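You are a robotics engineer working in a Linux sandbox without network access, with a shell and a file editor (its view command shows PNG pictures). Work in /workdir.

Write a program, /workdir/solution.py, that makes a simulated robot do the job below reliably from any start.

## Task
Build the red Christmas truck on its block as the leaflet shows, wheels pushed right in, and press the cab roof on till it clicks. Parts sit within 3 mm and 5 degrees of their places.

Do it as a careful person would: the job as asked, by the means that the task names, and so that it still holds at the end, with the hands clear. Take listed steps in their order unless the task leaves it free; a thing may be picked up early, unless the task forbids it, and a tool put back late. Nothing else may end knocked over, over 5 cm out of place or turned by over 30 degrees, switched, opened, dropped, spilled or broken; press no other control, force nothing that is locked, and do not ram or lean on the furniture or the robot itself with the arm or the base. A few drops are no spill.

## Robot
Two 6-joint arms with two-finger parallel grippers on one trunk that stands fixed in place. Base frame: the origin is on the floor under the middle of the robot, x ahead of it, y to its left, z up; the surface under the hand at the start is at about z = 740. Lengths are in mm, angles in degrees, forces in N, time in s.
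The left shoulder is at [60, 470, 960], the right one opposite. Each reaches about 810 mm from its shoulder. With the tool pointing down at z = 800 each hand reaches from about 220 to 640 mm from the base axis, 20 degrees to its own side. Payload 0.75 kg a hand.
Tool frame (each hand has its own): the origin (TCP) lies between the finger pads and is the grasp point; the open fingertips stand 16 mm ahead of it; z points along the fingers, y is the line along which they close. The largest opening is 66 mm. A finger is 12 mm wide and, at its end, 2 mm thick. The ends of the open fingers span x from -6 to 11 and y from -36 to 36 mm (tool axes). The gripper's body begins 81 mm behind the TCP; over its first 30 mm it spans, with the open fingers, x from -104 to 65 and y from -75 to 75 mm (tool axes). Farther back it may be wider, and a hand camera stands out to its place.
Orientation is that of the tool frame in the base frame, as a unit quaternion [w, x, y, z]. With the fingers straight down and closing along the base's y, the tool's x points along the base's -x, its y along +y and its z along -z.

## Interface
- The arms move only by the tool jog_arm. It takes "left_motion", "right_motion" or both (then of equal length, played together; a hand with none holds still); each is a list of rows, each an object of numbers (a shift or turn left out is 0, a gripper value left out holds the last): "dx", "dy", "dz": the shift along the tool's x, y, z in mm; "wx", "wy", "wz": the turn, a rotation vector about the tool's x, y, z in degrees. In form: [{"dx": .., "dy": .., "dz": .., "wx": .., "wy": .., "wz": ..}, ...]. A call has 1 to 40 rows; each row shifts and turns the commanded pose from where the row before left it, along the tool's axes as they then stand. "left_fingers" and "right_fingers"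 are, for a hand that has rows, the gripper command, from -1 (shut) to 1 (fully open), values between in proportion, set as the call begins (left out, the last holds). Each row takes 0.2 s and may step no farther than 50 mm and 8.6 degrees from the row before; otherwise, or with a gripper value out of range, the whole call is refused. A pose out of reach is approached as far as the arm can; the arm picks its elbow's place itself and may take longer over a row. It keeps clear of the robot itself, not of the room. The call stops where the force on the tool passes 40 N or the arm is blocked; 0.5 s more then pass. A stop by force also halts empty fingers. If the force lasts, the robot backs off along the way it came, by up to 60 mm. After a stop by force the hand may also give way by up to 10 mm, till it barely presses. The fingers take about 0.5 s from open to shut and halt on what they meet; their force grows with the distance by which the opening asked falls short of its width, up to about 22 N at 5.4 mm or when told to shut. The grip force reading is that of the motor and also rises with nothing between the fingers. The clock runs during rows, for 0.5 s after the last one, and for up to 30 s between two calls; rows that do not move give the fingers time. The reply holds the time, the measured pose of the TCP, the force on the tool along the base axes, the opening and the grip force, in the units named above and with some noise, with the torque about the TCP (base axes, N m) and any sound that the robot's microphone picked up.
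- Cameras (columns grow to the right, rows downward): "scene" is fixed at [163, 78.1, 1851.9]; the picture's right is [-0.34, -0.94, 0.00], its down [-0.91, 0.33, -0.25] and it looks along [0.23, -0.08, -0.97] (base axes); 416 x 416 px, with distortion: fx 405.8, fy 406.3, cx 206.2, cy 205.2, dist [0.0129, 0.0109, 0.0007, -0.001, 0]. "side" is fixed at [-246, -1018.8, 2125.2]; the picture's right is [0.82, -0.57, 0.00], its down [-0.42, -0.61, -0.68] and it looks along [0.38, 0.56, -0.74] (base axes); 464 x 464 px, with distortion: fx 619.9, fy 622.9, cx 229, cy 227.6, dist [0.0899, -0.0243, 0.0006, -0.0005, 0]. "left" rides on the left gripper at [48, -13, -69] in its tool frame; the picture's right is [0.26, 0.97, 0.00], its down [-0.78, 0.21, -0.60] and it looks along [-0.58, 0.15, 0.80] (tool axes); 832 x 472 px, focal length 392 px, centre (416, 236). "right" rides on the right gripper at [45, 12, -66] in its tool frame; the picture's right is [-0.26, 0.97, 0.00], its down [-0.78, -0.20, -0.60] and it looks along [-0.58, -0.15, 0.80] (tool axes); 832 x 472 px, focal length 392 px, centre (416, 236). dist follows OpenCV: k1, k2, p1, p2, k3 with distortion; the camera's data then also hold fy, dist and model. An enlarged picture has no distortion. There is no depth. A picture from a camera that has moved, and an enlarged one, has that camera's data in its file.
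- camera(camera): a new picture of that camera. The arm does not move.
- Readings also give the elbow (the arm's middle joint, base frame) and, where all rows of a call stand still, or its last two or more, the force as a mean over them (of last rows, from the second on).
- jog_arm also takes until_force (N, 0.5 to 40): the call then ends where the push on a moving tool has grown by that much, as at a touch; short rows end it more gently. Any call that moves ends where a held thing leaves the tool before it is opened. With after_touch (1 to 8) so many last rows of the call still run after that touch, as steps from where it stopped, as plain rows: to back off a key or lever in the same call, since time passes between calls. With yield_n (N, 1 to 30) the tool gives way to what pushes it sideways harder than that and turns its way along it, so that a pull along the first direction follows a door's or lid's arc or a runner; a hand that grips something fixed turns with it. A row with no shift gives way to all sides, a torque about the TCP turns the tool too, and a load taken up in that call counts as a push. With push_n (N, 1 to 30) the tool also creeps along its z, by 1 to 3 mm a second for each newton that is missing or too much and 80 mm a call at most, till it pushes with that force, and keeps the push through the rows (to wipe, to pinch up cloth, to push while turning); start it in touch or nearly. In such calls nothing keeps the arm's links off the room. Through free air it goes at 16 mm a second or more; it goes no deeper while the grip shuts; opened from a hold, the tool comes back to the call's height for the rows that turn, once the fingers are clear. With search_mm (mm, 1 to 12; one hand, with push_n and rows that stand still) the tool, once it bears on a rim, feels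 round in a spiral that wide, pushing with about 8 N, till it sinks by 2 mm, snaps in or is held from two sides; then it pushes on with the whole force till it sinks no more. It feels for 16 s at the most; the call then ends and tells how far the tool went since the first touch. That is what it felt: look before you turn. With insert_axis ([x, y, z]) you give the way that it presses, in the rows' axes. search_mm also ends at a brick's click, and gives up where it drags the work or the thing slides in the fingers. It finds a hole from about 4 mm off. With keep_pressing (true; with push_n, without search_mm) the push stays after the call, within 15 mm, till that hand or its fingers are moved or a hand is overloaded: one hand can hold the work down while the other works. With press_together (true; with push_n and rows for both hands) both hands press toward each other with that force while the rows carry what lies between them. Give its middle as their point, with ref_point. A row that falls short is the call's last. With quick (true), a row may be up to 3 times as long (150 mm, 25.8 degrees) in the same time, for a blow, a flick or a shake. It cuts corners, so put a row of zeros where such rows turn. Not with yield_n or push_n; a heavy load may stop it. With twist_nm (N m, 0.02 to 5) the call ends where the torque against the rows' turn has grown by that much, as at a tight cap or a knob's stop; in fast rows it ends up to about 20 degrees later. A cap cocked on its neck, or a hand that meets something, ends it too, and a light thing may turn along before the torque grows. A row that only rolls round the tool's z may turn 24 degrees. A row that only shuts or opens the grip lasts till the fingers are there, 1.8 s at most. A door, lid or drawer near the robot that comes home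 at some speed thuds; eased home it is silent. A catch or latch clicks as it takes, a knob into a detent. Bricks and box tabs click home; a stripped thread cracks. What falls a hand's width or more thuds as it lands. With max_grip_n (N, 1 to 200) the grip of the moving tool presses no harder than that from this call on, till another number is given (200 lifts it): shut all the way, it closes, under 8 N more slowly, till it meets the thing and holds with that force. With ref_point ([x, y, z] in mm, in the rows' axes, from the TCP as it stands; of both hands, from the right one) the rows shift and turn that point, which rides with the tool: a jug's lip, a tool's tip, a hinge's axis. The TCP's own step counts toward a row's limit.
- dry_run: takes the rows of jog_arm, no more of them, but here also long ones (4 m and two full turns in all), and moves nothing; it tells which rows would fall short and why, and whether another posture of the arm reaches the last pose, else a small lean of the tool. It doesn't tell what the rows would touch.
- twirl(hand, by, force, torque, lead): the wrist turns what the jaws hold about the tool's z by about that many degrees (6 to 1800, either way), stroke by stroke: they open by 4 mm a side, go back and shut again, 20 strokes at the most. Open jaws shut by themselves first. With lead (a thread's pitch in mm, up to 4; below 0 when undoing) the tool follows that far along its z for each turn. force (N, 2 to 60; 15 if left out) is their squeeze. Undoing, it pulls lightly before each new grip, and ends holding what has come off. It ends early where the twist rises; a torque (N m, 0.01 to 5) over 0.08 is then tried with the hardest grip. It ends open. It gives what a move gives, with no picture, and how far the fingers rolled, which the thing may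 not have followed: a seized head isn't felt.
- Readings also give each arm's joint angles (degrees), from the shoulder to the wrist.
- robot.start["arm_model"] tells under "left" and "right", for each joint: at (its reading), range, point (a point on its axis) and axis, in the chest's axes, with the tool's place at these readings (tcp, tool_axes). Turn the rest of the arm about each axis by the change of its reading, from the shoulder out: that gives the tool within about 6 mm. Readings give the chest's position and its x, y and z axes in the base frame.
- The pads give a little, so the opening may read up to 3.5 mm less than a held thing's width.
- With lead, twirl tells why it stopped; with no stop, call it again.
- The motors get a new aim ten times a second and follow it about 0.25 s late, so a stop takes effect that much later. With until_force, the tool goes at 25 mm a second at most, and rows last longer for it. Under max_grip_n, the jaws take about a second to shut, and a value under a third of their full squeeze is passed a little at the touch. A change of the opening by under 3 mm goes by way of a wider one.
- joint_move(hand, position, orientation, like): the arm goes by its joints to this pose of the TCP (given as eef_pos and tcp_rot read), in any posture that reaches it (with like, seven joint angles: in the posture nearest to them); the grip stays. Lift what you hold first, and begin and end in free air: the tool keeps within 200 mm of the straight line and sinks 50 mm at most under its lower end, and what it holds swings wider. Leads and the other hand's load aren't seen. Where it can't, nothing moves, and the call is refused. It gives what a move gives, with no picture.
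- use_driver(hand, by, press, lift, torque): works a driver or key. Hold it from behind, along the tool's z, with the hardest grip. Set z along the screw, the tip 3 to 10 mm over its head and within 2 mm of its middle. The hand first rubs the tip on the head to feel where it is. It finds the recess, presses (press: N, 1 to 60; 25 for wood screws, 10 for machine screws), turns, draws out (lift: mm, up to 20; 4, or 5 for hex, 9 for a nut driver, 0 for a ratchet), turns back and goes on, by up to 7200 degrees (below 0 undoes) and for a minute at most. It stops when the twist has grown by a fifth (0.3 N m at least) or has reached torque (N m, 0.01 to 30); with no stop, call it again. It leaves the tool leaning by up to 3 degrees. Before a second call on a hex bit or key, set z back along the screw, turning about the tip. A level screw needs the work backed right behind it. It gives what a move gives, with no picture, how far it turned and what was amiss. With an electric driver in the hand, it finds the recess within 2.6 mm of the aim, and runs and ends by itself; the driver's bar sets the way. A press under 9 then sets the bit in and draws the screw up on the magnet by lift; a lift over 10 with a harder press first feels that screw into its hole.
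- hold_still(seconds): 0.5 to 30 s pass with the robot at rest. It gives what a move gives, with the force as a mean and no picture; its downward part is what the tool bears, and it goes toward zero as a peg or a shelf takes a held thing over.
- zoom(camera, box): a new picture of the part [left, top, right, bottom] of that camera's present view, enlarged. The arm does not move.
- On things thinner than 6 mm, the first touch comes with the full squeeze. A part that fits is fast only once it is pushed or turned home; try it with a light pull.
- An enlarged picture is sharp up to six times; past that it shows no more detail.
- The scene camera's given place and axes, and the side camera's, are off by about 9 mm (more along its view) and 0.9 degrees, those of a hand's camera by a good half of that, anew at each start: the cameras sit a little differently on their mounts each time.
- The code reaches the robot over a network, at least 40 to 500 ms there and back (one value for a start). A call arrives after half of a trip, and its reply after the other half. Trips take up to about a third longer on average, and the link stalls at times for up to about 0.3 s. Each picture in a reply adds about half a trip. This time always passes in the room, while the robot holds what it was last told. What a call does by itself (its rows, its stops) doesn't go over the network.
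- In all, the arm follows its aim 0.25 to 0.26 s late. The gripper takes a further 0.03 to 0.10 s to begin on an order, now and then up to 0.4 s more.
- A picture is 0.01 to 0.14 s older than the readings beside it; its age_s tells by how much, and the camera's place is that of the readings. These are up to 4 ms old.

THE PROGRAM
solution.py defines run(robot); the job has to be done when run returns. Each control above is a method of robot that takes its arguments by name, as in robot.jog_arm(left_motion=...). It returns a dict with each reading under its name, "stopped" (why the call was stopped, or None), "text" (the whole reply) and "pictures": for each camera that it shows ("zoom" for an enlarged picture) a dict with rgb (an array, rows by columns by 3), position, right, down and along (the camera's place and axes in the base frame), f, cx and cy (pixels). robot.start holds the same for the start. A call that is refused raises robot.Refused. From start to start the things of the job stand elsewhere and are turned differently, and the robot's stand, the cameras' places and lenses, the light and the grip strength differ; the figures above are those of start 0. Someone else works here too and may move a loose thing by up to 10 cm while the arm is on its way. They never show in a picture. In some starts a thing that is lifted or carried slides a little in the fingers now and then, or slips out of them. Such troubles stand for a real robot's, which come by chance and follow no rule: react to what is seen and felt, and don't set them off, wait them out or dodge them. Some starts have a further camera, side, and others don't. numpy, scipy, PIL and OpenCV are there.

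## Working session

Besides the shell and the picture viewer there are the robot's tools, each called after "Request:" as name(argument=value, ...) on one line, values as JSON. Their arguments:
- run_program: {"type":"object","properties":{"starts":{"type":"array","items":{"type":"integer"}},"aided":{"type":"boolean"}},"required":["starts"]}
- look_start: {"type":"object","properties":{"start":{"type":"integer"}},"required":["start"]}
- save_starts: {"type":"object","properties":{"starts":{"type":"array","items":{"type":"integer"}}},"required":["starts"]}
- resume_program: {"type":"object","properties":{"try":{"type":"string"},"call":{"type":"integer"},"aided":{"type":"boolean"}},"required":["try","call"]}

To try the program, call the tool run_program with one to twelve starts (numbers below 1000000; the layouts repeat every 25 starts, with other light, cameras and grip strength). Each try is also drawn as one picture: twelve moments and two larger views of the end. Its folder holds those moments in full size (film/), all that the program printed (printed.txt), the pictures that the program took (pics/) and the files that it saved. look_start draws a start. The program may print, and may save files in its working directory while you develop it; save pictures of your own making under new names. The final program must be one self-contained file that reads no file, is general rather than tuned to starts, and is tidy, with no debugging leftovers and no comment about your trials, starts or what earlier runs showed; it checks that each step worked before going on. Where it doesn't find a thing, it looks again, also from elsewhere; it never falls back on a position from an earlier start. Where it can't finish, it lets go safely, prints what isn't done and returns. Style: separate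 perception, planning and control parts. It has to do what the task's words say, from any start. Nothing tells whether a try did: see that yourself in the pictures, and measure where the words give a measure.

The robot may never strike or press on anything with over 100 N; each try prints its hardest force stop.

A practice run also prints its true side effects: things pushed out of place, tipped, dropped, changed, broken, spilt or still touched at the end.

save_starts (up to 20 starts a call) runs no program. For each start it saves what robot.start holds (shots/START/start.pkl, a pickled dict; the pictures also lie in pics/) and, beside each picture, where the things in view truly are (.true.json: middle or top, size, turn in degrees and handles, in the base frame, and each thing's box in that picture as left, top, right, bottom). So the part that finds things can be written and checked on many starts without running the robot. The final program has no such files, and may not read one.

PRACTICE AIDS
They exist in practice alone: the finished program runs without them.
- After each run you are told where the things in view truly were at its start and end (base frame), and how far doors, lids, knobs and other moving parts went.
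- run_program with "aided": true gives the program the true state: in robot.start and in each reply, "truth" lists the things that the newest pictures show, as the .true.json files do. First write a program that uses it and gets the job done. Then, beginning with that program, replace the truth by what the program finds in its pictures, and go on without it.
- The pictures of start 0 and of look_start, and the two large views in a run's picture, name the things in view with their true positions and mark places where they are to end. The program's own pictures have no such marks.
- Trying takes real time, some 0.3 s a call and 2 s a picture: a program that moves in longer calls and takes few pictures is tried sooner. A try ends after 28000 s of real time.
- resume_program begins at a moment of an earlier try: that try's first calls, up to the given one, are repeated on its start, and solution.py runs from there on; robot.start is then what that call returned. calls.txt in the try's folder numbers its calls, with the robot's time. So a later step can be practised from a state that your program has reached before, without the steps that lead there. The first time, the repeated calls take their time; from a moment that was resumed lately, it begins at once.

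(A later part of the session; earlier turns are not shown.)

Request:
run_program(starts=[224,212,247,219,204,213,200,208,215,205])

```text
start 224: the program ran to its end; ended at 4206 s after 1878 calls; force stops 0; side effects: none; picture: runs/042_start224/film.png
truly, at the start (base frame, mm): truck wheel middle [335.0, 117.0, 771.0], turned 13.0 degrees; truck wheel middle [435.0, 104.0, 771.0], turned -34.0 degrees; bed side middle [614.0, 156.0, 766.0], turned -178.0 degrees; stake rail middle [675.0, 321.0, 749.0], turned 1.0 degrees; little fir tree middle [575.0, 290.0, 799.0], turned 143.0 degrees; truck wheel middle [340.0, -124.0, 771.0], turned 0.0 degrees; truck wheel middle [428.0, -104.0, 771.0], turned -109.0 degrees; bed side middle [550.0, -130.0, 766.0], turned 0.0 degrees; stake rail middle [529.0, -263.0, 771.0], turned 118.0 degrees; little fir tree middle [649.0, -334.0, 790.0], turned -160.0 degrees; truck hood middle [360.0, 236.0, 768.0], turned 0.0 degrees; truck cab middle [454.0, -202.0, 789.0], turned 179.0 degrees; radiator grille middle [450.0, 245.0, 773.0], turned 0.0 degrees; tailgate middle [520.0, 260.0, 773.0], turned 0.0 degrees; cab roof middle [315.0, -228.0, 756.0], turned 48.0 degrees; truck chassis middle [472.0, 0.0, 781.0], turned 0.0 degrees
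truly, at the end (base frame, mm): truck wheel middle [392.0, 35.0, 775.0], turned -180.0 degrees; truck wheel middle [545.0, 40.0, 775.0], turned -178.0 degrees; bed side middle [545.0, 43.0, 802.0], turned -179.0 degrees; stake rail middle [547.0, -34.0, 827.0], turned -179.0 degrees; little fir tree middle [572.0, 1.0, 826.0], turned -138.0 degrees; truck wheel middle [547.0, -38.0, 775.0], turned 0.0 degrees; truck wheel middle [394.0, -41.0, 775.0], turned 2.0 degrees; bed side middle [547.0, -42.0, 802.0], turned 1.0 degrees; stake rail middle [545.0, 35.0, 827.0], turned 1.0 degrees; little fir tree middle [520.0, 0.0, 826.0], turned 153.0 degrees; truck hood middle [393.0, -3.0, 804.0], turned -178.0 degrees; truck cab middle [457.0, -1.0, 825.0], turned -179.0 degrees; radiator grille middle [352.0, -4.0, 797.0], turned 1.0 degrees; tailgate middle [596.0, 2.0, 797.0], turned 1.0 degrees; cab roof middle [457.0, -1.0, 864.0], turned 1.0 degrees; cross panel middle [447.0, -815.0, 804.0], turned -90.0 degrees
At the front left wheel: the front left wheel doesn't sit right.
At the front left wheel: the wheel won't go into its place.
At the rear right wheel: the wheel lies otherwise than it seemed.
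At the rear right wheel: the wheel lies otherwise than it seemed.
At the rear right wheel: the wheel lies otherwise than it seemed.
At the rear right wheel: the wheel lies otherwise than it seemed.
At the rear right wheel: the wheel lies otherwise than it seemed.
At the rear right wheel: the wheel is held so that it won't go in.
At the cab: the cab lies otherwise than it seemed.
At the cab: the cab lies otherwise than it seemed.
At the hood: the left arm fell short of its goal.
At the grille: the grille lies otherwise than it seemed.
At the grille: the grille lies otherwise than it seemed.
At the grille: the grille is held so that it won't go in.
At the left bed side: the bed side lies otherwise than it seemed.
At the left bed side: the bed side lies otherwise than it seemed.
At the left bed side: the bed side won't go into its place.
At the tailgate: the tailgate lies otherwise than it seemed.
At the tailgate: the tailgate lies otherwise than it seemed.
At the tailgate: the tailgate lies otherwise than it seemed.
At the tailgate: the tailgate lies otherwise than it seemed.
At the tailgate: the tailgate lies otherwise than it seemed.
At the rear tree: the tree lies otherwise than it seemed.
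At the rear tree: the tree won't go into its place.
At the front tree: the tree lies otherwise than it seemed.
At the front tree: the tree lies otherwise than it seemed.
At the front tree: the tree won't go into its place.
At the left stake rail: the stake rail lies otherwise than it seemed.
At the left stake rail: the left arm was stopped: stopped in row 4 (left hand): the held thing left the tool; the commanded pose is now the measured one.
At the right stake rail: the stake rail lies otherwise than it seemed.
The truck is built.

start 212: the program ran to its end; ended at 1518 s after 635 calls; force stops 0; side effects: none; picture: runs/042_start212/film.png
truly, at the start (base frame, mm): truck wheel middle [268.0, 175.0, 771.0], turned -15.0 degrees; truck wheel middle [431.0, 178.0, 771.0], turned 20.0 degrees; bed side middle [521.0, 166.0, 766.0], turned -124.0 degrees; stake rail middle [606.0, 100.0, 762.0], turned -91.0 degrees; little fir tree middle [520.0, 346.0, 799.0], turned -83.0 degrees; truck wheel middle [238.0, -70.0, 762.0], turned -82.0 degrees; truck wheel middle [370.0, -74.0, 771.0], turned 0.0 degrees; bed side middle [474.0, -70.0, 766.0], turned 137.0 degrees; stake rail middle [578.0, -70.0, 771.0], turned 99.0 degrees; little fir tree middle [556.0, -247.0, 799.0], turned -10.0 degrees; truck hood middle [318.0, 302.0, 768.0], turned -44.0 degrees; truck cab middle [431.0, -233.0, 789.0], turned -55.0 degrees; radiator grille middle [400.0, 295.0, 773.0], turned 0.0 degrees; tailgate middle [470.0, 310.0, 773.0], turned 0.0 degrees; cab roof middle [290.0, -190.0, 756.0], turned 0.0 degrees; truck chassis middle [422.0, 50.0, 781.0], turned 0.0 degrees
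truly, at the end (base frame, mm): truck wheel middle [344.0, 90.0, 775.0], turned 178.0 degrees; truck wheel middle [497.0, 87.0, 775.0], turned -180.0 degrees; bed side middle [498.0, 91.0, 802.0], turned 179.0 degrees; stake rail middle [498.0, 82.0, 827.0], turned -1.0 degrees; little fir tree middle [471.0, 48.0, 826.0], turned 172.0 degrees; truck wheel middle [342.0, 12.0, 775.0], turned -1.0 degrees; truck wheel middle [496.0, 9.0, 775.0], turned -2.0 degrees; bed side middle [496.0, 5.0, 802.0], turned -1.0 degrees; stake rail middle [497.0, 13.0, 827.0], turned -1.0 degrees; little fir tree middle [523.0, 47.0, 826.0], turned -19.0 degrees; truck hood middle [343.0, 51.0, 804.0], turned -1.0 degrees; truck cab middle [407.0, 49.0, 825.0], turned 179.0 degrees; radiator grille middle [303.0, 52.0, 797.0], turned -1.0 degrees; tailgate middle [547.0, 47.0, 797.0], turned -1.0 degrees; cab roof middle [407.0, 49.0, 864.0], turned 178.0 degrees; cross panel middle [397.0, -765.0, 804.0], turned -90.0 degrees
The truck is built.

start 247: the program ran to its end; ended at 1576 s after 659 calls; force stops 0; side effects: none; picture: runs/042_start247/film.png
truly, at the start (base frame, mm): truck wheel middle [290.0, 174.0, 771.0], turned 180.0 degrees; truck wheel middle [370.0, 174.0, 771.0], turned 180.0 degrees; bed side middle [542.0, 213.0, 766.0], turned -172.0 degrees; stake rail middle [599.0, 86.0, 771.0], turned 89.0 degrees; little fir tree middle [422.0, 234.0, 799.0], turned 13.0 degrees; truck wheel middle [259.0, -123.0, 771.0], turned 109.0 degrees; truck wheel middle [388.0, -90.0, 771.0], turned -88.0 degrees; bed side middle [567.0, -50.0, 766.0], turned 33.0 degrees; stake rail middle [514.0, -275.0, 752.0], turned -6.0 degrees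; little fir tree middle [298.0, -185.0, 799.0], turned -3.0 degrees; truck hood middle [310.0, 286.0, 768.0], turned 0.0 degrees; truck cab middle [378.0, -219.0, 789.0], turned -103.0 degrees; radiator grille middle [400.0, 295.0, 773.0], turned 0.0 degrees; tailgate middle [470.0, 310.0, 773.0], turned 0.0 degrees; cab roof middle [259.0, -274.0, 753.0], turned 178.0 degrees; truck chassis middle [422.0, 50.0, 781.0], turned 0.0 degrees
truly, at the end (base frame, mm): truck wheel middle [496.0, 88.0, 775.0], turned -179.0 degrees; truck wheel middle [342.0, 87.0, 775.0], turned -180.0 degrees; bed side middle [496.0, 92.0, 802.0], turned -180.0 degrees; stake rail middle [496.0, 84.0, 827.0], turned -180.0 degrees; little fir tree middle [522.0, 49.0, 826.0], turned 22.0 degrees; truck wheel middle [342.0, 10.0, 775.0], turned 0.0 degrees; truck wheel middle [497.0, 10.0, 775.0], turned -8.0 degrees; bed side middle [497.0, 6.0, 802.0], turned 0.0 degrees; stake rail middle [497.0, 14.0, 827.0], turned -180.0 degrees; little fir tree middle [471.0, 49.0, 826.0], turned -24.0 degrees; truck hood middle [343.0, 49.0, 804.0], turned 0.0 degrees; truck cab middle [408.0, 49.0, 825.0], turned 0.0 degrees; radiator grille middle [302.0, 49.0, 797.0], turned 0.0 degrees; tailgate middle [547.0, 49.0, 797.0], turned 0.0 degrees; cab roof middle [408.0, 49.0, 864.0], turned 0.0 degrees; cross panel middle [397.0, -765.0, 804.0], turned -90.0 degrees
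At the rear right wheel: the wheel is no longer where it was.
At the right stake rail: the fingers met something on the way to the stake rail.
The truck is built.

start 219: the program ran to its end; ended at 1958 s after 796 calls; force stops 0; side effects: none; picture: runs/042_start219/film.png
truly, at the start (base frame, mm): truck wheel middle [390.0, 124.0, 771.0], turned 180.0 degrees; truck wheel middle [454.0, 114.0, 771.0], turned 45.0 degrees; bed side middle [586.0, 146.0, 766.0], turned 0.0 degrees; stake rail middle [625.0, 195.0, 775.0], turned 0.0 degrees; little fir tree middle [712.0, 273.0, 790.0], turned 72.0 degrees; truck wheel middle [390.0, -124.0, 771.0], turned 0.0 degrees; truck wheel middle [498.0, -146.0, 771.0], turned -14.0 degrees; bed side middle [637.0, -141.0, 766.0], turned 157.0 degrees; stake rail middle [740.0, -317.0, 753.0], turned 136.0 degrees; little fir tree middle [618.0, -294.0, 799.0], turned 47.0 degrees; truck hood middle [410.0, 236.0, 768.0], turned 0.0 degrees; truck cab middle [508.0, -283.0, 789.0], turned 147.0 degrees; radiator grille middle [500.0, 245.0, 773.0], turned 0.0 degrees; tailgate middle [570.0, 260.0, 773.0], turned 0.0 degrees; cab roof middle [377.0, -209.0, 756.0], turned 20.0 degrees; truck chassis middle [522.0, 0.0, 781.0], turned 0.0 degrees
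truly, at the end (base frame, mm): truck wheel middle [591.0, 43.0, 775.0], turned -175.0 degrees; truck wheel middle [437.0, 36.0, 775.0], turned -177.0 degrees; bed side middle [590.0, 47.0, 802.0], turned -177.0 degrees; stake rail middle [590.0, 39.0, 827.0], turned 2.0 degrees; little fir tree middle [567.0, 3.0, 826.0], turned -3.0 degrees; truck wheel middle [594.0, -34.0, 775.0], turned 2.0 degrees; truck wheel middle [441.0, -41.0, 775.0], turned 3.0 degrees; bed side middle [594.0, -38.0, 802.0], turned 2.0 degrees; stake rail middle [594.0, -30.0, 827.0], turned 2.0 degrees; little fir tree middle [618.0, 6.0, 826.0], turned -10.0 degrees; truck hood middle [439.0, -2.0, 804.0], turned 2.0 degrees; truck cab middle [503.0, 1.0, 825.0], turned -177.0 degrees; radiator grille middle [399.0, -4.0, 797.0], turned 2.0 degrees; tailgate middle [642.0, 7.0, 797.0], turned 3.0 degrees; cab roof middle [503.0, 1.0, 864.0], turned 2.0 degrees; cross panel middle [497.0, -815.0, 804.0], turned -90.0 degrees
The truck is built.

start 204: the program ran to its end; ended at 1885 s after 697 calls; force stops 0; side effects: none; picture: runs/042_start204/film.png
truly, at the start (base frame, mm): truck wheel middle [390.0, 124.0, 771.0], turned 180.0 degrees; truck wheel middle [468.0, 108.0, 771.0], turned -172.0 degrees; bed side middle [574.0, 160.0, 766.0], turned 159.0 degrees; stake rail middle [578.0, 81.0, 771.0], turned -173.0 degrees; little fir tree middle [716.0, 299.0, 790.0], turned 60.0 degrees; truck wheel middle [347.0, -131.0, 762.0], turned -98.0 degrees; truck wheel middle [522.0, -195.0, 771.0], turned -85.0 degrees; bed side middle [464.0, -265.0, 766.0], turned 82.0 degrees; stake rail middle [539.0, -136.0, 771.0], turned 168.0 degrees;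 little fir tree middle [758.0, -251.0, 760.0], turned 80.0 degrees; truck hood middle [399.0, 247.0, 768.0], turned -61.0 degrees; truck cab middle [552.0, -264.0, 789.0], turned 88.0 degrees; radiator grille middle [500.0, 245.0, 773.0], turned 0.0 degrees; tailgate middle [570.0, 260.0, 773.0], turned 0.0 degrees; cab roof middle [375.0, -257.0, 756.0], turned -100.0 degrees; truck chassis middle [522.0, 0.0, 781.0], turned 0.0 degrees
truly, at the end (base frame, mm): truck wheel middle [595.0, 39.0, 775.0], turned -179.0 degrees; truck wheel middle [441.0, 38.0, 775.0], turned -179.0 degrees; bed side middle [595.0, 43.0, 802.0], turned -180.0 degrees; stake rail middle [595.0, -34.0, 827.0], turned 180.0 degrees; little fir tree middle [621.0, 1.0, 826.0], turned 28.0 degrees; truck wheel middle [441.0, -39.0, 775.0], turned 1.0 degrees; truck wheel middle [595.0, -38.0, 775.0], turned 0.0 degrees; bed side middle [595.0, -42.0, 802.0], turned 0.0 degrees; stake rail middle [594.0, 35.0, 827.0], turned -180.0 degrees; little fir tree middle [569.0, 1.0, 826.0], turned 113.0 degrees; truck hood middle [441.0, 0.0, 804.0], turned 1.0 degrees; truck cab middle [506.0, 0.0, 825.0], turned -180.0 degrees; radiator grille middle [401.0, 0.0, 797.0], turned 0.0 degrees; tailgate middle [645.0, 1.0, 797.0], turned 0.0 degrees; cab roof middle [506.0, 0.0, 864.0], turned 180.0 degrees; cross panel middle [497.0, -815.0, 804.0], turned -90.0 degrees
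The truck is built.

start 213: the program ran to its end; ended at 2036 s after 800 calls; force stops 0; side effects: none; picture: runs/042_start213/film.png
truly, at the start (base frame, mm): truck wheel middle [359.0, 44.0, 771.0], turned 173.0 degrees; truck wheel middle [490.0, 42.0, 771.0], turned 59.0 degrees; bed side middle [600.0, 80.0, 766.0], turned 180.0 degrees; stake rail middle [535.0, 126.0, 771.0], turned -13.0 degrees; little fir tree middle [676.0, 252.0, 799.0], turned -154.0 degrees; truck wheel middle [373.0, -185.0, 771.0], turned 75.0 degrees; truck wheel middle [517.0, -202.0, 771.0], turned 12.0 degrees; bed side middle [661.0, -155.0, 766.0], turned 6.0 degrees; stake rail middle [670.0, -228.0, 768.0], turned 32.0 degrees; little fir tree middle [549.0, -266.0, 799.0], turned 119.0 degrees; truck hood middle [391.0, 170.0, 768.0], turned -2.0 degrees; truck cab middle [471.0, -309.0, 789.0], turned -177.0 degrees; radiator grille middle [500.0, 195.0, 773.0], turned 0.0 degrees; tailgate middle [570.0, 210.0, 773.0], turned 0.0 degrees; cab roof middle [390.0, -290.0, 756.0], turned 0.0 degrees; truck chassis middle [522.0, -50.0, 781.0], turned 0.0 degrees
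truly, at the end (base frame, mm): truck wheel middle [439.0, -15.0, 775.0], turned -178.0 degrees; truck wheel middle [593.0, -8.0, 775.0], turned -178.0 degrees; bed side middle [592.0, -4.0, 802.0], turned -178.0 degrees; stake rail middle [592.0, -12.0, 827.0], turned 2.0 degrees; little fir tree middle [568.0, -48.0, 826.0], turned 161.0 degrees; truck wheel middle [442.0, -92.0, 775.0], turned 2.0 degrees; truck wheel middle [596.0, -85.0, 775.0], turned 2.0 degrees; bed side middle [596.0, -90.0, 802.0], turned 2.0 degrees; stake rail middle [595.0, -82.0, 827.0], turned 2.0 degrees; little fir tree middle [620.0, -46.0, 826.0], turned 31.0 degrees; truck hood middle [441.0, -53.0, 804.0], turned -178.0 degrees; truck cab middle [505.0, -51.0, 825.0], turned -178.0 degrees; radiator grille middle [400.0, -55.0, 797.0], turned 2.0 degrees; tailgate middle [644.0, -45.0, 797.0], turned 2.0 degrees; cab roof middle [505.0, -51.0, 864.0], turned 3.0 degrees; red napkin middle [476.0, 425.0, 756.0], its own corners [[455.0, 524.0, 741.0], [383.0, 417.0, 745.0], [444.0, 330.0, 769.0], [577.0, 463.0, 741.0]], 35% lying open
The truck is built.

start 200: the program ran to its end; ended at 1637 s after 729 calls; force stops 0; side effects: none; picture: runs/042_start200/film.png
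truly, at the start (base frame, mm): truck wheel middle [290.0, 74.0, 771.0], turned 180.0 degrees; truck wheel middle [370.0, 74.0, 771.0], turned 180.0 degrees; bed side middle [481.0, 68.0, 766.0], turned -96.0 degrees; stake rail middle [622.0, 99.0, 762.0], turned 89.0 degrees; little fir tree middle [599.0, 335.0, 757.0], turned 8.0 degrees; truck wheel middle [320.0, -162.0, 771.0], turned 119.0 degrees; truck wheel middle [400.0, -183.0, 771.0], turned 72.0 degrees; bed side middle [500.0, -180.0, 766.0], turned 0.0 degrees; stake rail middle [587.0, -235.0, 771.0], turned 79.0 degrees; little fir tree middle [697.0, -340.0, 757.0], turned -92.0 degrees; truck hood middle [298.0, 225.0, 768.0], turned 115.0 degrees; truck cab middle [393.0, -313.0, 789.0], turned 57.0 degrees; radiator grille middle [400.0, 195.0, 773.0], turned 0.0 degrees; tailgate middle [470.0, 210.0, 773.0], turned 0.0 degrees; cab roof middle [260.0, -338.0, 756.0], turned -79.0 degrees; truck chassis middle [422.0, -50.0, 781.0], turned 0.0 degrees
truly, at the end (base frame, mm): truck wheel middle [498.0, -13.0, 775.0], turned 180.0 degrees; truck wheel middle [344.0, -11.0, 775.0], turned 179.0 degrees; bed side middle [497.0, -94.0, 802.0], turned 0.0 degrees; stake rail middle [497.0, -86.0, 827.0], turned 0.0 degrees; little fir tree middle [524.0, -52.0, 826.0], turned -150.0 degrees; truck wheel middle [344.0, -88.0, 775.0], turned 0.0 degrees; truck wheel middle [497.0, -90.0, 775.0], turned -1.0 degrees; bed side middle [498.0, -8.0, 802.0], turned 179.0 degrees; stake rail middle [498.0, -16.0, 827.0], turned -1.0 degrees; little fir tree middle [472.0, -51.0, 826.0], turned 26.0 degrees; truck hood middle [344.0, -50.0, 804.0], turned 0.0 degrees; truck cab middle [409.0, -50.0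, 825.0], turned -1.0 degrees; radiator grille middle [304.0, -49.0, 797.0], turned -1.0 degrees; tailgate middle [548.0, -52.0, 797.0], turned 0.0 degrees; cab roof middle [409.0, -50.0, 864.0], turned 179.0 degrees; red napkin middle [376.0, 425.0, 756.0], its own corners [[355.0, 524.0, 741.0], [283.0, 417.0, 745.0], [344.0, 330.0, 769.0], [477.0, 463.0, 741.0]], 35% lying open
At the right stake rail: the fingers met something on the way to the stake rail.
The truck is built.

start 208: the program ran to its end; ended at 1817 s after 727 calls; force stops 0; side effects: none; picture: runs/042_start208/film.png
truly, at the start (base frame, mm): truck wheel middle [390.0, 74.0, 771.0], turned -180.0 degrees; truck wheel middle [461.0, 41.0, 771.0], turned -88.0 degrees; bed side middle [578.0, 92.0, 766.0], turned -13.0 degrees; stake rail middle [625.0, 145.0, 775.0], turned 0.0 degrees; little fir tree middle [459.0, 112.0, 799.0], turned 108.0 degrees; truck wheel middle [365.0, -180.0, 771.0], turned -150.0 degrees; truck wheel middle [487.0, -154.0, 771.0], turned -67.0 degrees; bed side middle [658.0, -182.0, 766.0], turned -26.0 degrees; stake rail middle [726.0, -371.0, 762.0], turned -109.0 degrees; little fir tree middle [604.0, -313.0, 799.0], turned 142.0 degrees; truck hood middle [389.0, 230.0, 768.0], turned 106.0 degrees; truck cab middle [514.0, -331.0, 789.0], turned -56.0 degrees; radiator grille middle [500.0, 195.0, 773.0], turned 0.0 degrees; tailgate middle [570.0, 210.0, 773.0], turned 0.0 degrees; cab roof middle [390.0, -290.0, 756.0], turned 0.0 degrees; truck chassis middle [522.0, -50.0, 781.0], turned 0.0 degrees
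truly, at the end (base frame, mm): truck wheel middle [597.0, -11.0, 775.0], turned -179.0 degrees; truck wheel middle [443.0, -8.0, 775.0], turned 179.0 degrees; bed side middle [597.0, -7.0, 802.0], turned 179.0 degrees; stake rail middle [596.0, -15.0, 827.0], turned -1.0 degrees; little fir tree middle [622.0, -51.0, 826.0], turned 125.0 degrees; truck wheel middle [441.0, -85.0, 775.0], turned -2.0 degrees; truck wheel middle [595.0, -89.0, 775.0], turned -1.0 degrees; bed side middle [595.0, -93.0, 802.0], turned -1.0 degrees; stake rail middle [595.0, -85.0, 827.0], turned 179.0 degrees; little fir tree middle [570.0, -50.0, 826.0], turned 125.0 degrees; truck hood middle [442.0, -47.0, 804.0], turned -1.0 degrees; truck cab middle [507.0, -48.0, 825.0], turned -1.0 degrees; radiator grille middle [402.0, -46.0, 797.0], turned -1.0 degrees; tailgate middle [646.0, -51.0, 797.0], turned -1.0 degrees; cab roof middle [507.0, -48.0, 864.0], turned -2.0 degrees; red napkin middle [476.0, 425.0, 756.0], its own corners [[455.0, 524.0, 741.0], [383.0, 417.0, 745.0], [444.0, 330.0, 769.0], [577.0, 463.0, 741.0]], 35% lying open
The truck is built.

start 215: the program ran to its end; ended at 1753 s after 683 calls; force stops 0; side effects: none; picture: runs/042_start215/film.png
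truly, at the start (base frame, mm): truck wheel middle [340.0, 174.0, 771.0], turned 180.0 degrees; truck wheel middle [507.0, 128.0, 771.0], turned 92.0 degrees; bed side middle [619.0, 174.0, 766.0], turned 176.0 degrees; stake rail middle [600.0, 311.0, 771.0], turned 77.0 degrees; little fir tree middle [685.0, 349.0, 790.0], turned 42.0 degrees; truck wheel middle [340.0, -74.0, 771.0], turned 0.0 degrees; truck wheel middle [441.0, -125.0, 771.0], turned 115.0 degrees; bed side middle [737.0, -234.0, 757.0], turned 128.0 degrees; stake rail middle [578.0, -94.0, 771.0], turned -4.0 degrees; little fir tree middle [536.0, -42.0, 799.0], turned -52.0 degrees; truck hood middle [349.0, 275.0, 768.0], turned 160.0 degrees; truck cab middle [493.0, -234.0, 789.0], turned -158.0 degrees; radiator grille middle [450.0, 295.0, 773.0], turned 0.0 degrees; tailgate middle [520.0, 310.0, 773.0], turned 0.0 degrees; cab roof middle [341.0, -151.0, 756.0], turned 85.0 degrees; truck chassis middle [472.0, 50.0, 781.0], turned 0.0 degrees
truly, at the end (base frame, mm): truck wheel middle [392.0, 90.0, 775.0], turned 178.0 degrees; truck wheel middle [546.0, 85.0, 775.0], turned 179.0 degrees; bed side middle [546.0, 90.0, 802.0], turned 178.0 degrees; stake rail middle [546.0, 82.0, 827.0], turned 179.0 degrees; little fir tree middle [519.0, 47.0, 826.0], turned -35.0 degrees; truck wheel middle [544.0, 8.0, 775.0], turned -3.0 degrees; truck wheel middle [390.0, 12.0, 775.0], turned -2.0 degrees; bed side middle [544.0, 4.0, 802.0], turned -2.0 degrees; stake rail middle [544.0, 12.0, 827.0], turned -2.0 degrees; little fir tree middle [571.0, 46.0, 826.0], turned 14.0 degrees; truck hood middle [391.0, 51.0, 804.0], turned 179.0 degrees; truck cab middle [456.0, 49.0,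 825.0], turned 178.0 degrees; radiator grille middle [351.0, 52.0, 797.0], turned -2.0 degrees; tailgate middle [595.0, 45.0, 797.0], turned -2.0 degrees; cab roof middle [456.0, 49.0, 864.0], turned -2.0 degrees; cross panel middle [447.0, -765.0, 804.0], turned -90.0 degrees
The truck is built.

start 205: the program ran to its end; ended at 2011 s after 878 calls; force stops 0; side effects: none; picture: runs/042_start205/film.png
truly, at the start (base frame, mm): truck wheel middle [297.0, 186.0, 771.0], turned -129.0 degrees; truck wheel middle [469.0, 185.0, 771.0], turned -76.0 degrees; bed side middle [567.0, 173.0, 766.0], turned 3.0 degrees; stake rail middle [525.0, 295.0, 775.0], turned 0.0 degrees; little fir tree middle [555.0, 238.0, 799.0], turned 70.0 degrees; truck wheel middle [290.0, -24.0, 771.0], turned 0.0 degrees; truck wheel middle [348.0, -24.0, 771.0], turned -87.0 degrees; bed side middle [500.0, -30.0, 766.0], turned 0.0 degrees; stake rail middle [480.0, -109.0, 771.0], turned -53.0 degrees; little fir tree middle [387.0, -194.0, 799.0], turned 165.0 degrees; truck hood middle [315.0, 322.0, 768.0], turned -27.0 degrees; truck cab middle [381.0, -97.0, 789.0], turned -79.0 degrees; radiator grille middle [400.0, 345.0, 773.0], turned 0.0 degrees; tailgate middle [470.0, 360.0, 773.0], turned 0.0 degrees; cab roof middle [290.0, -140.0, 756.0], turned 0.0 degrees; truck chassis middle [422.0, 100.0, 781.0], turned 0.0 degrees
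truly, at the end (base frame, mm): truck wheel middle [342.0, 135.0, 775.0], turned 178.0 degrees; truck wheel middle [494.0, 55.0, 775.0], turned -2.0 degrees; bed side middle [496.0, 137.0, 802.0], turned 179.0 degrees; stake rail middle [496.0, 129.0, 827.0], turned -1.0 degrees; little fir tree middle [521.0, 93.0, 826.0], turned 137.0 degrees; truck wheel middle [496.0, 132.0, 775.0], turned 7.0 degrees; truck wheel middle [340.0, 58.0, 775.0], turned -1.0 degrees; bed side middle [494.0, 51.0, 802.0], turned -1.0 degrees; stake rail middle [494.0, 59.0, 827.0], turned -1.0 degrees; little fir tree middle [470.0, 94.0, 826.0], turned 117.0 degrees; truck hood middle [341.0, 97.0, 804.0], turned -1.0 degrees; truck cab middle [406.0, 95.0, 825.0], turned 179.0 degrees; radiator grille middle [301.0, 98.0, 797.0], turned -1.0 degrees; tailgate middle [545.0, 93.0, 797.0], turned -1.0 degrees; cab roof middle [406.0, 95.0, 864.0], turned 179.0 degrees; cross panel middle [397.0, -715.0, 804.0], turned -90.0 degrees
At the rear right wheel: the rear right wheel isn't seen in its place.
At the cab: the right arm was stopped: stopped in row 12 (right hand): the held thing left the tool; the commanded pose is now the measured one.
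At the cab: the left arm was stopped: stopped in row 14 (left hand): the held thing left the tool; the commanded pose is now the measured one.
The truck is built.
```

```bash
cd /workdir && ls runs/042_start205 runs/042_start205/film | head -40; ls runs/042_start205/pics | tail -8
```

```text
runs/042_start205:
calls.txt
film
film.png
pics
printed.txt
solution.py

runs/042_start205/film:
00_0s.png
01_59s.png
02_115s.png
03_199s.png
04_311s.png
05_481s.png
06_754s.png
07_880s.png
08_1083s.png
09_1337s.png
10_1653s.png
11_2011s.png
926_left.json
926_left.png
936_left.json
936_left.png
938_left.json
938_left.png
940_left.json
940_left.png
```

View /workdir/runs/042_start205/film.png

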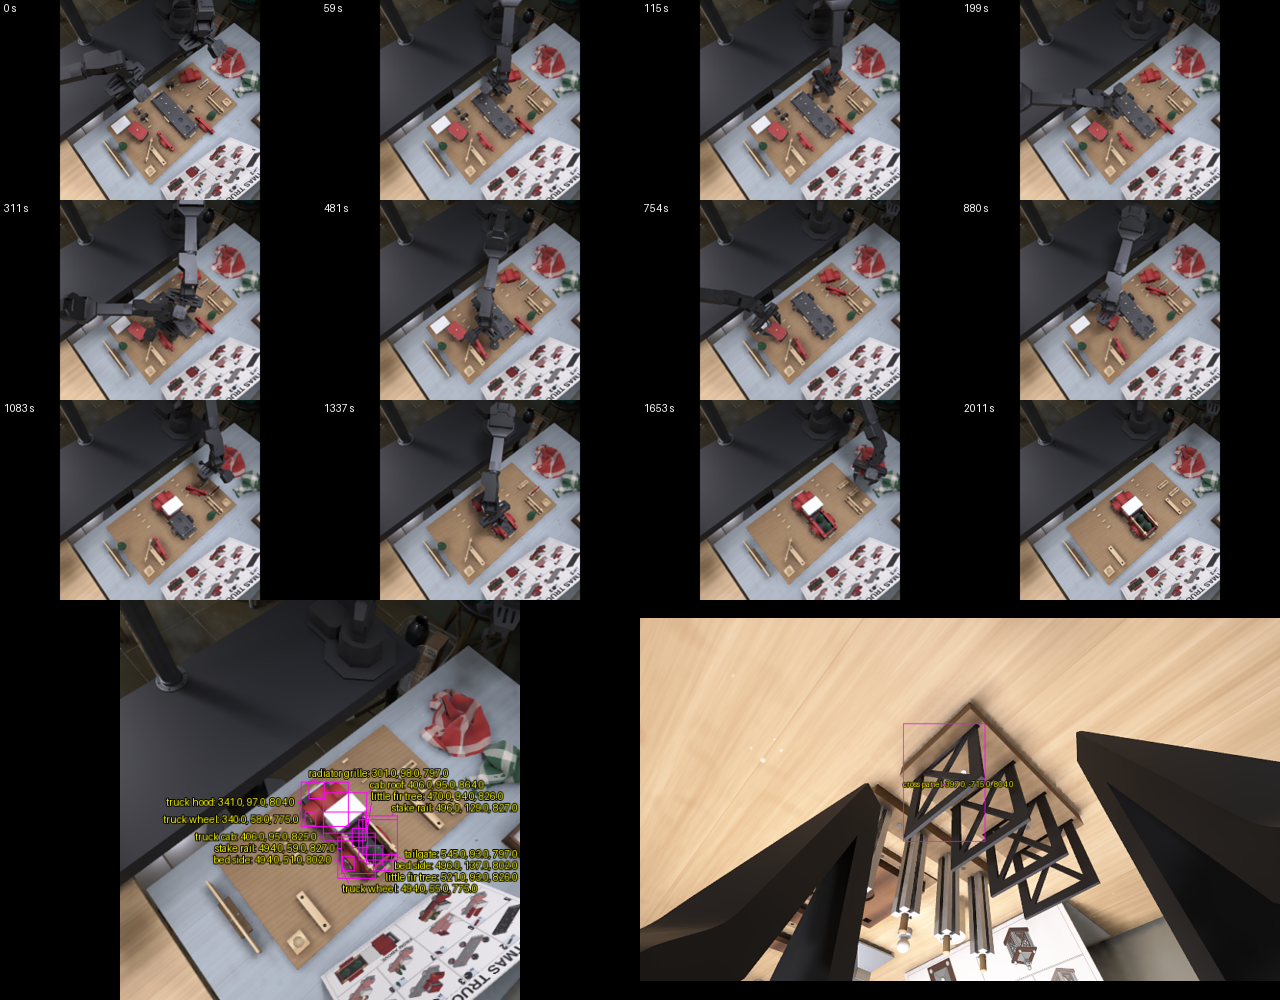

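View /workdir/runs/042_start247/film.png

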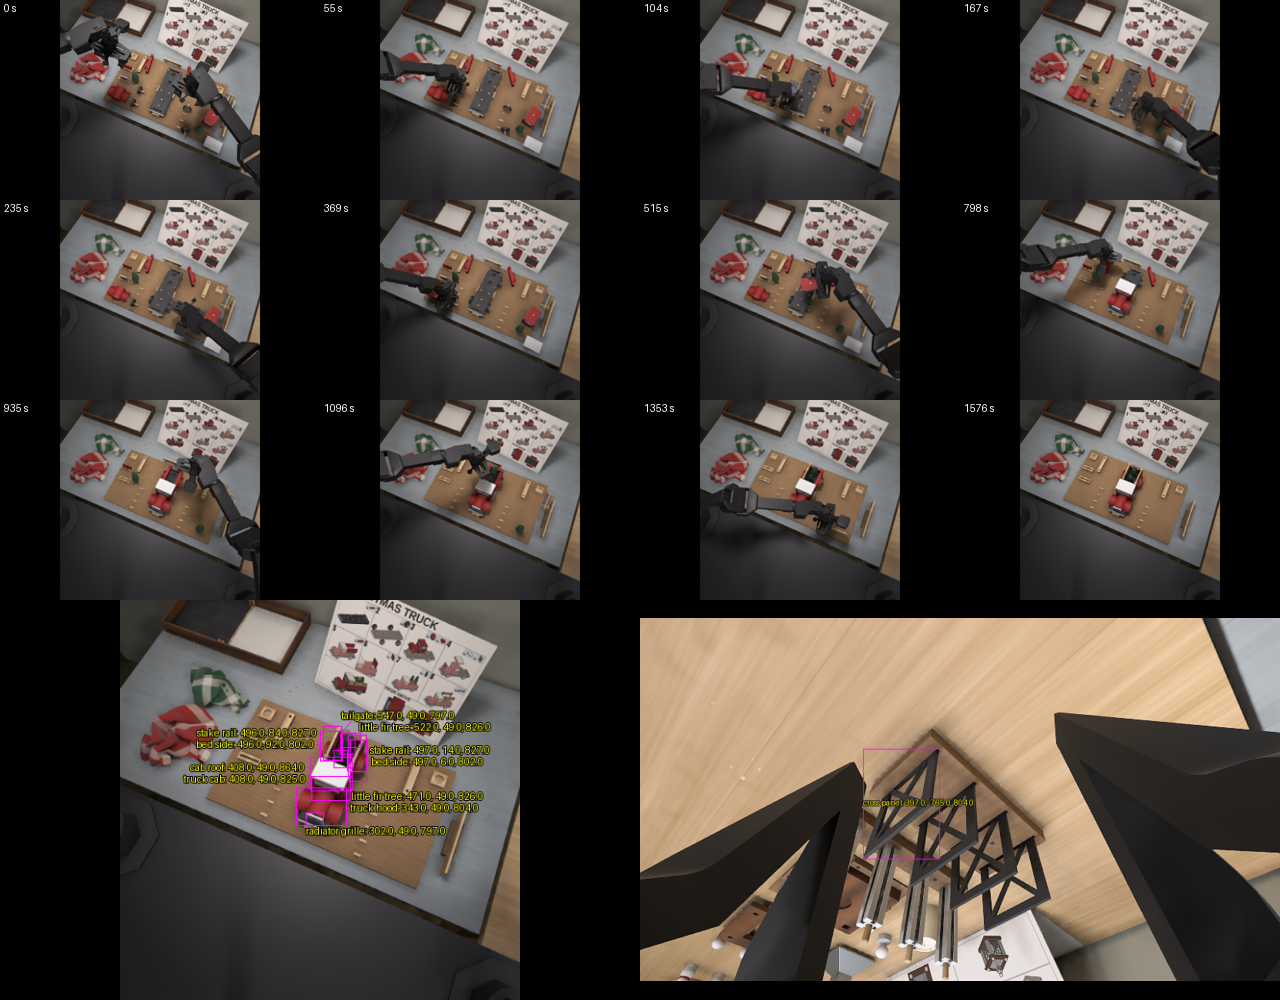

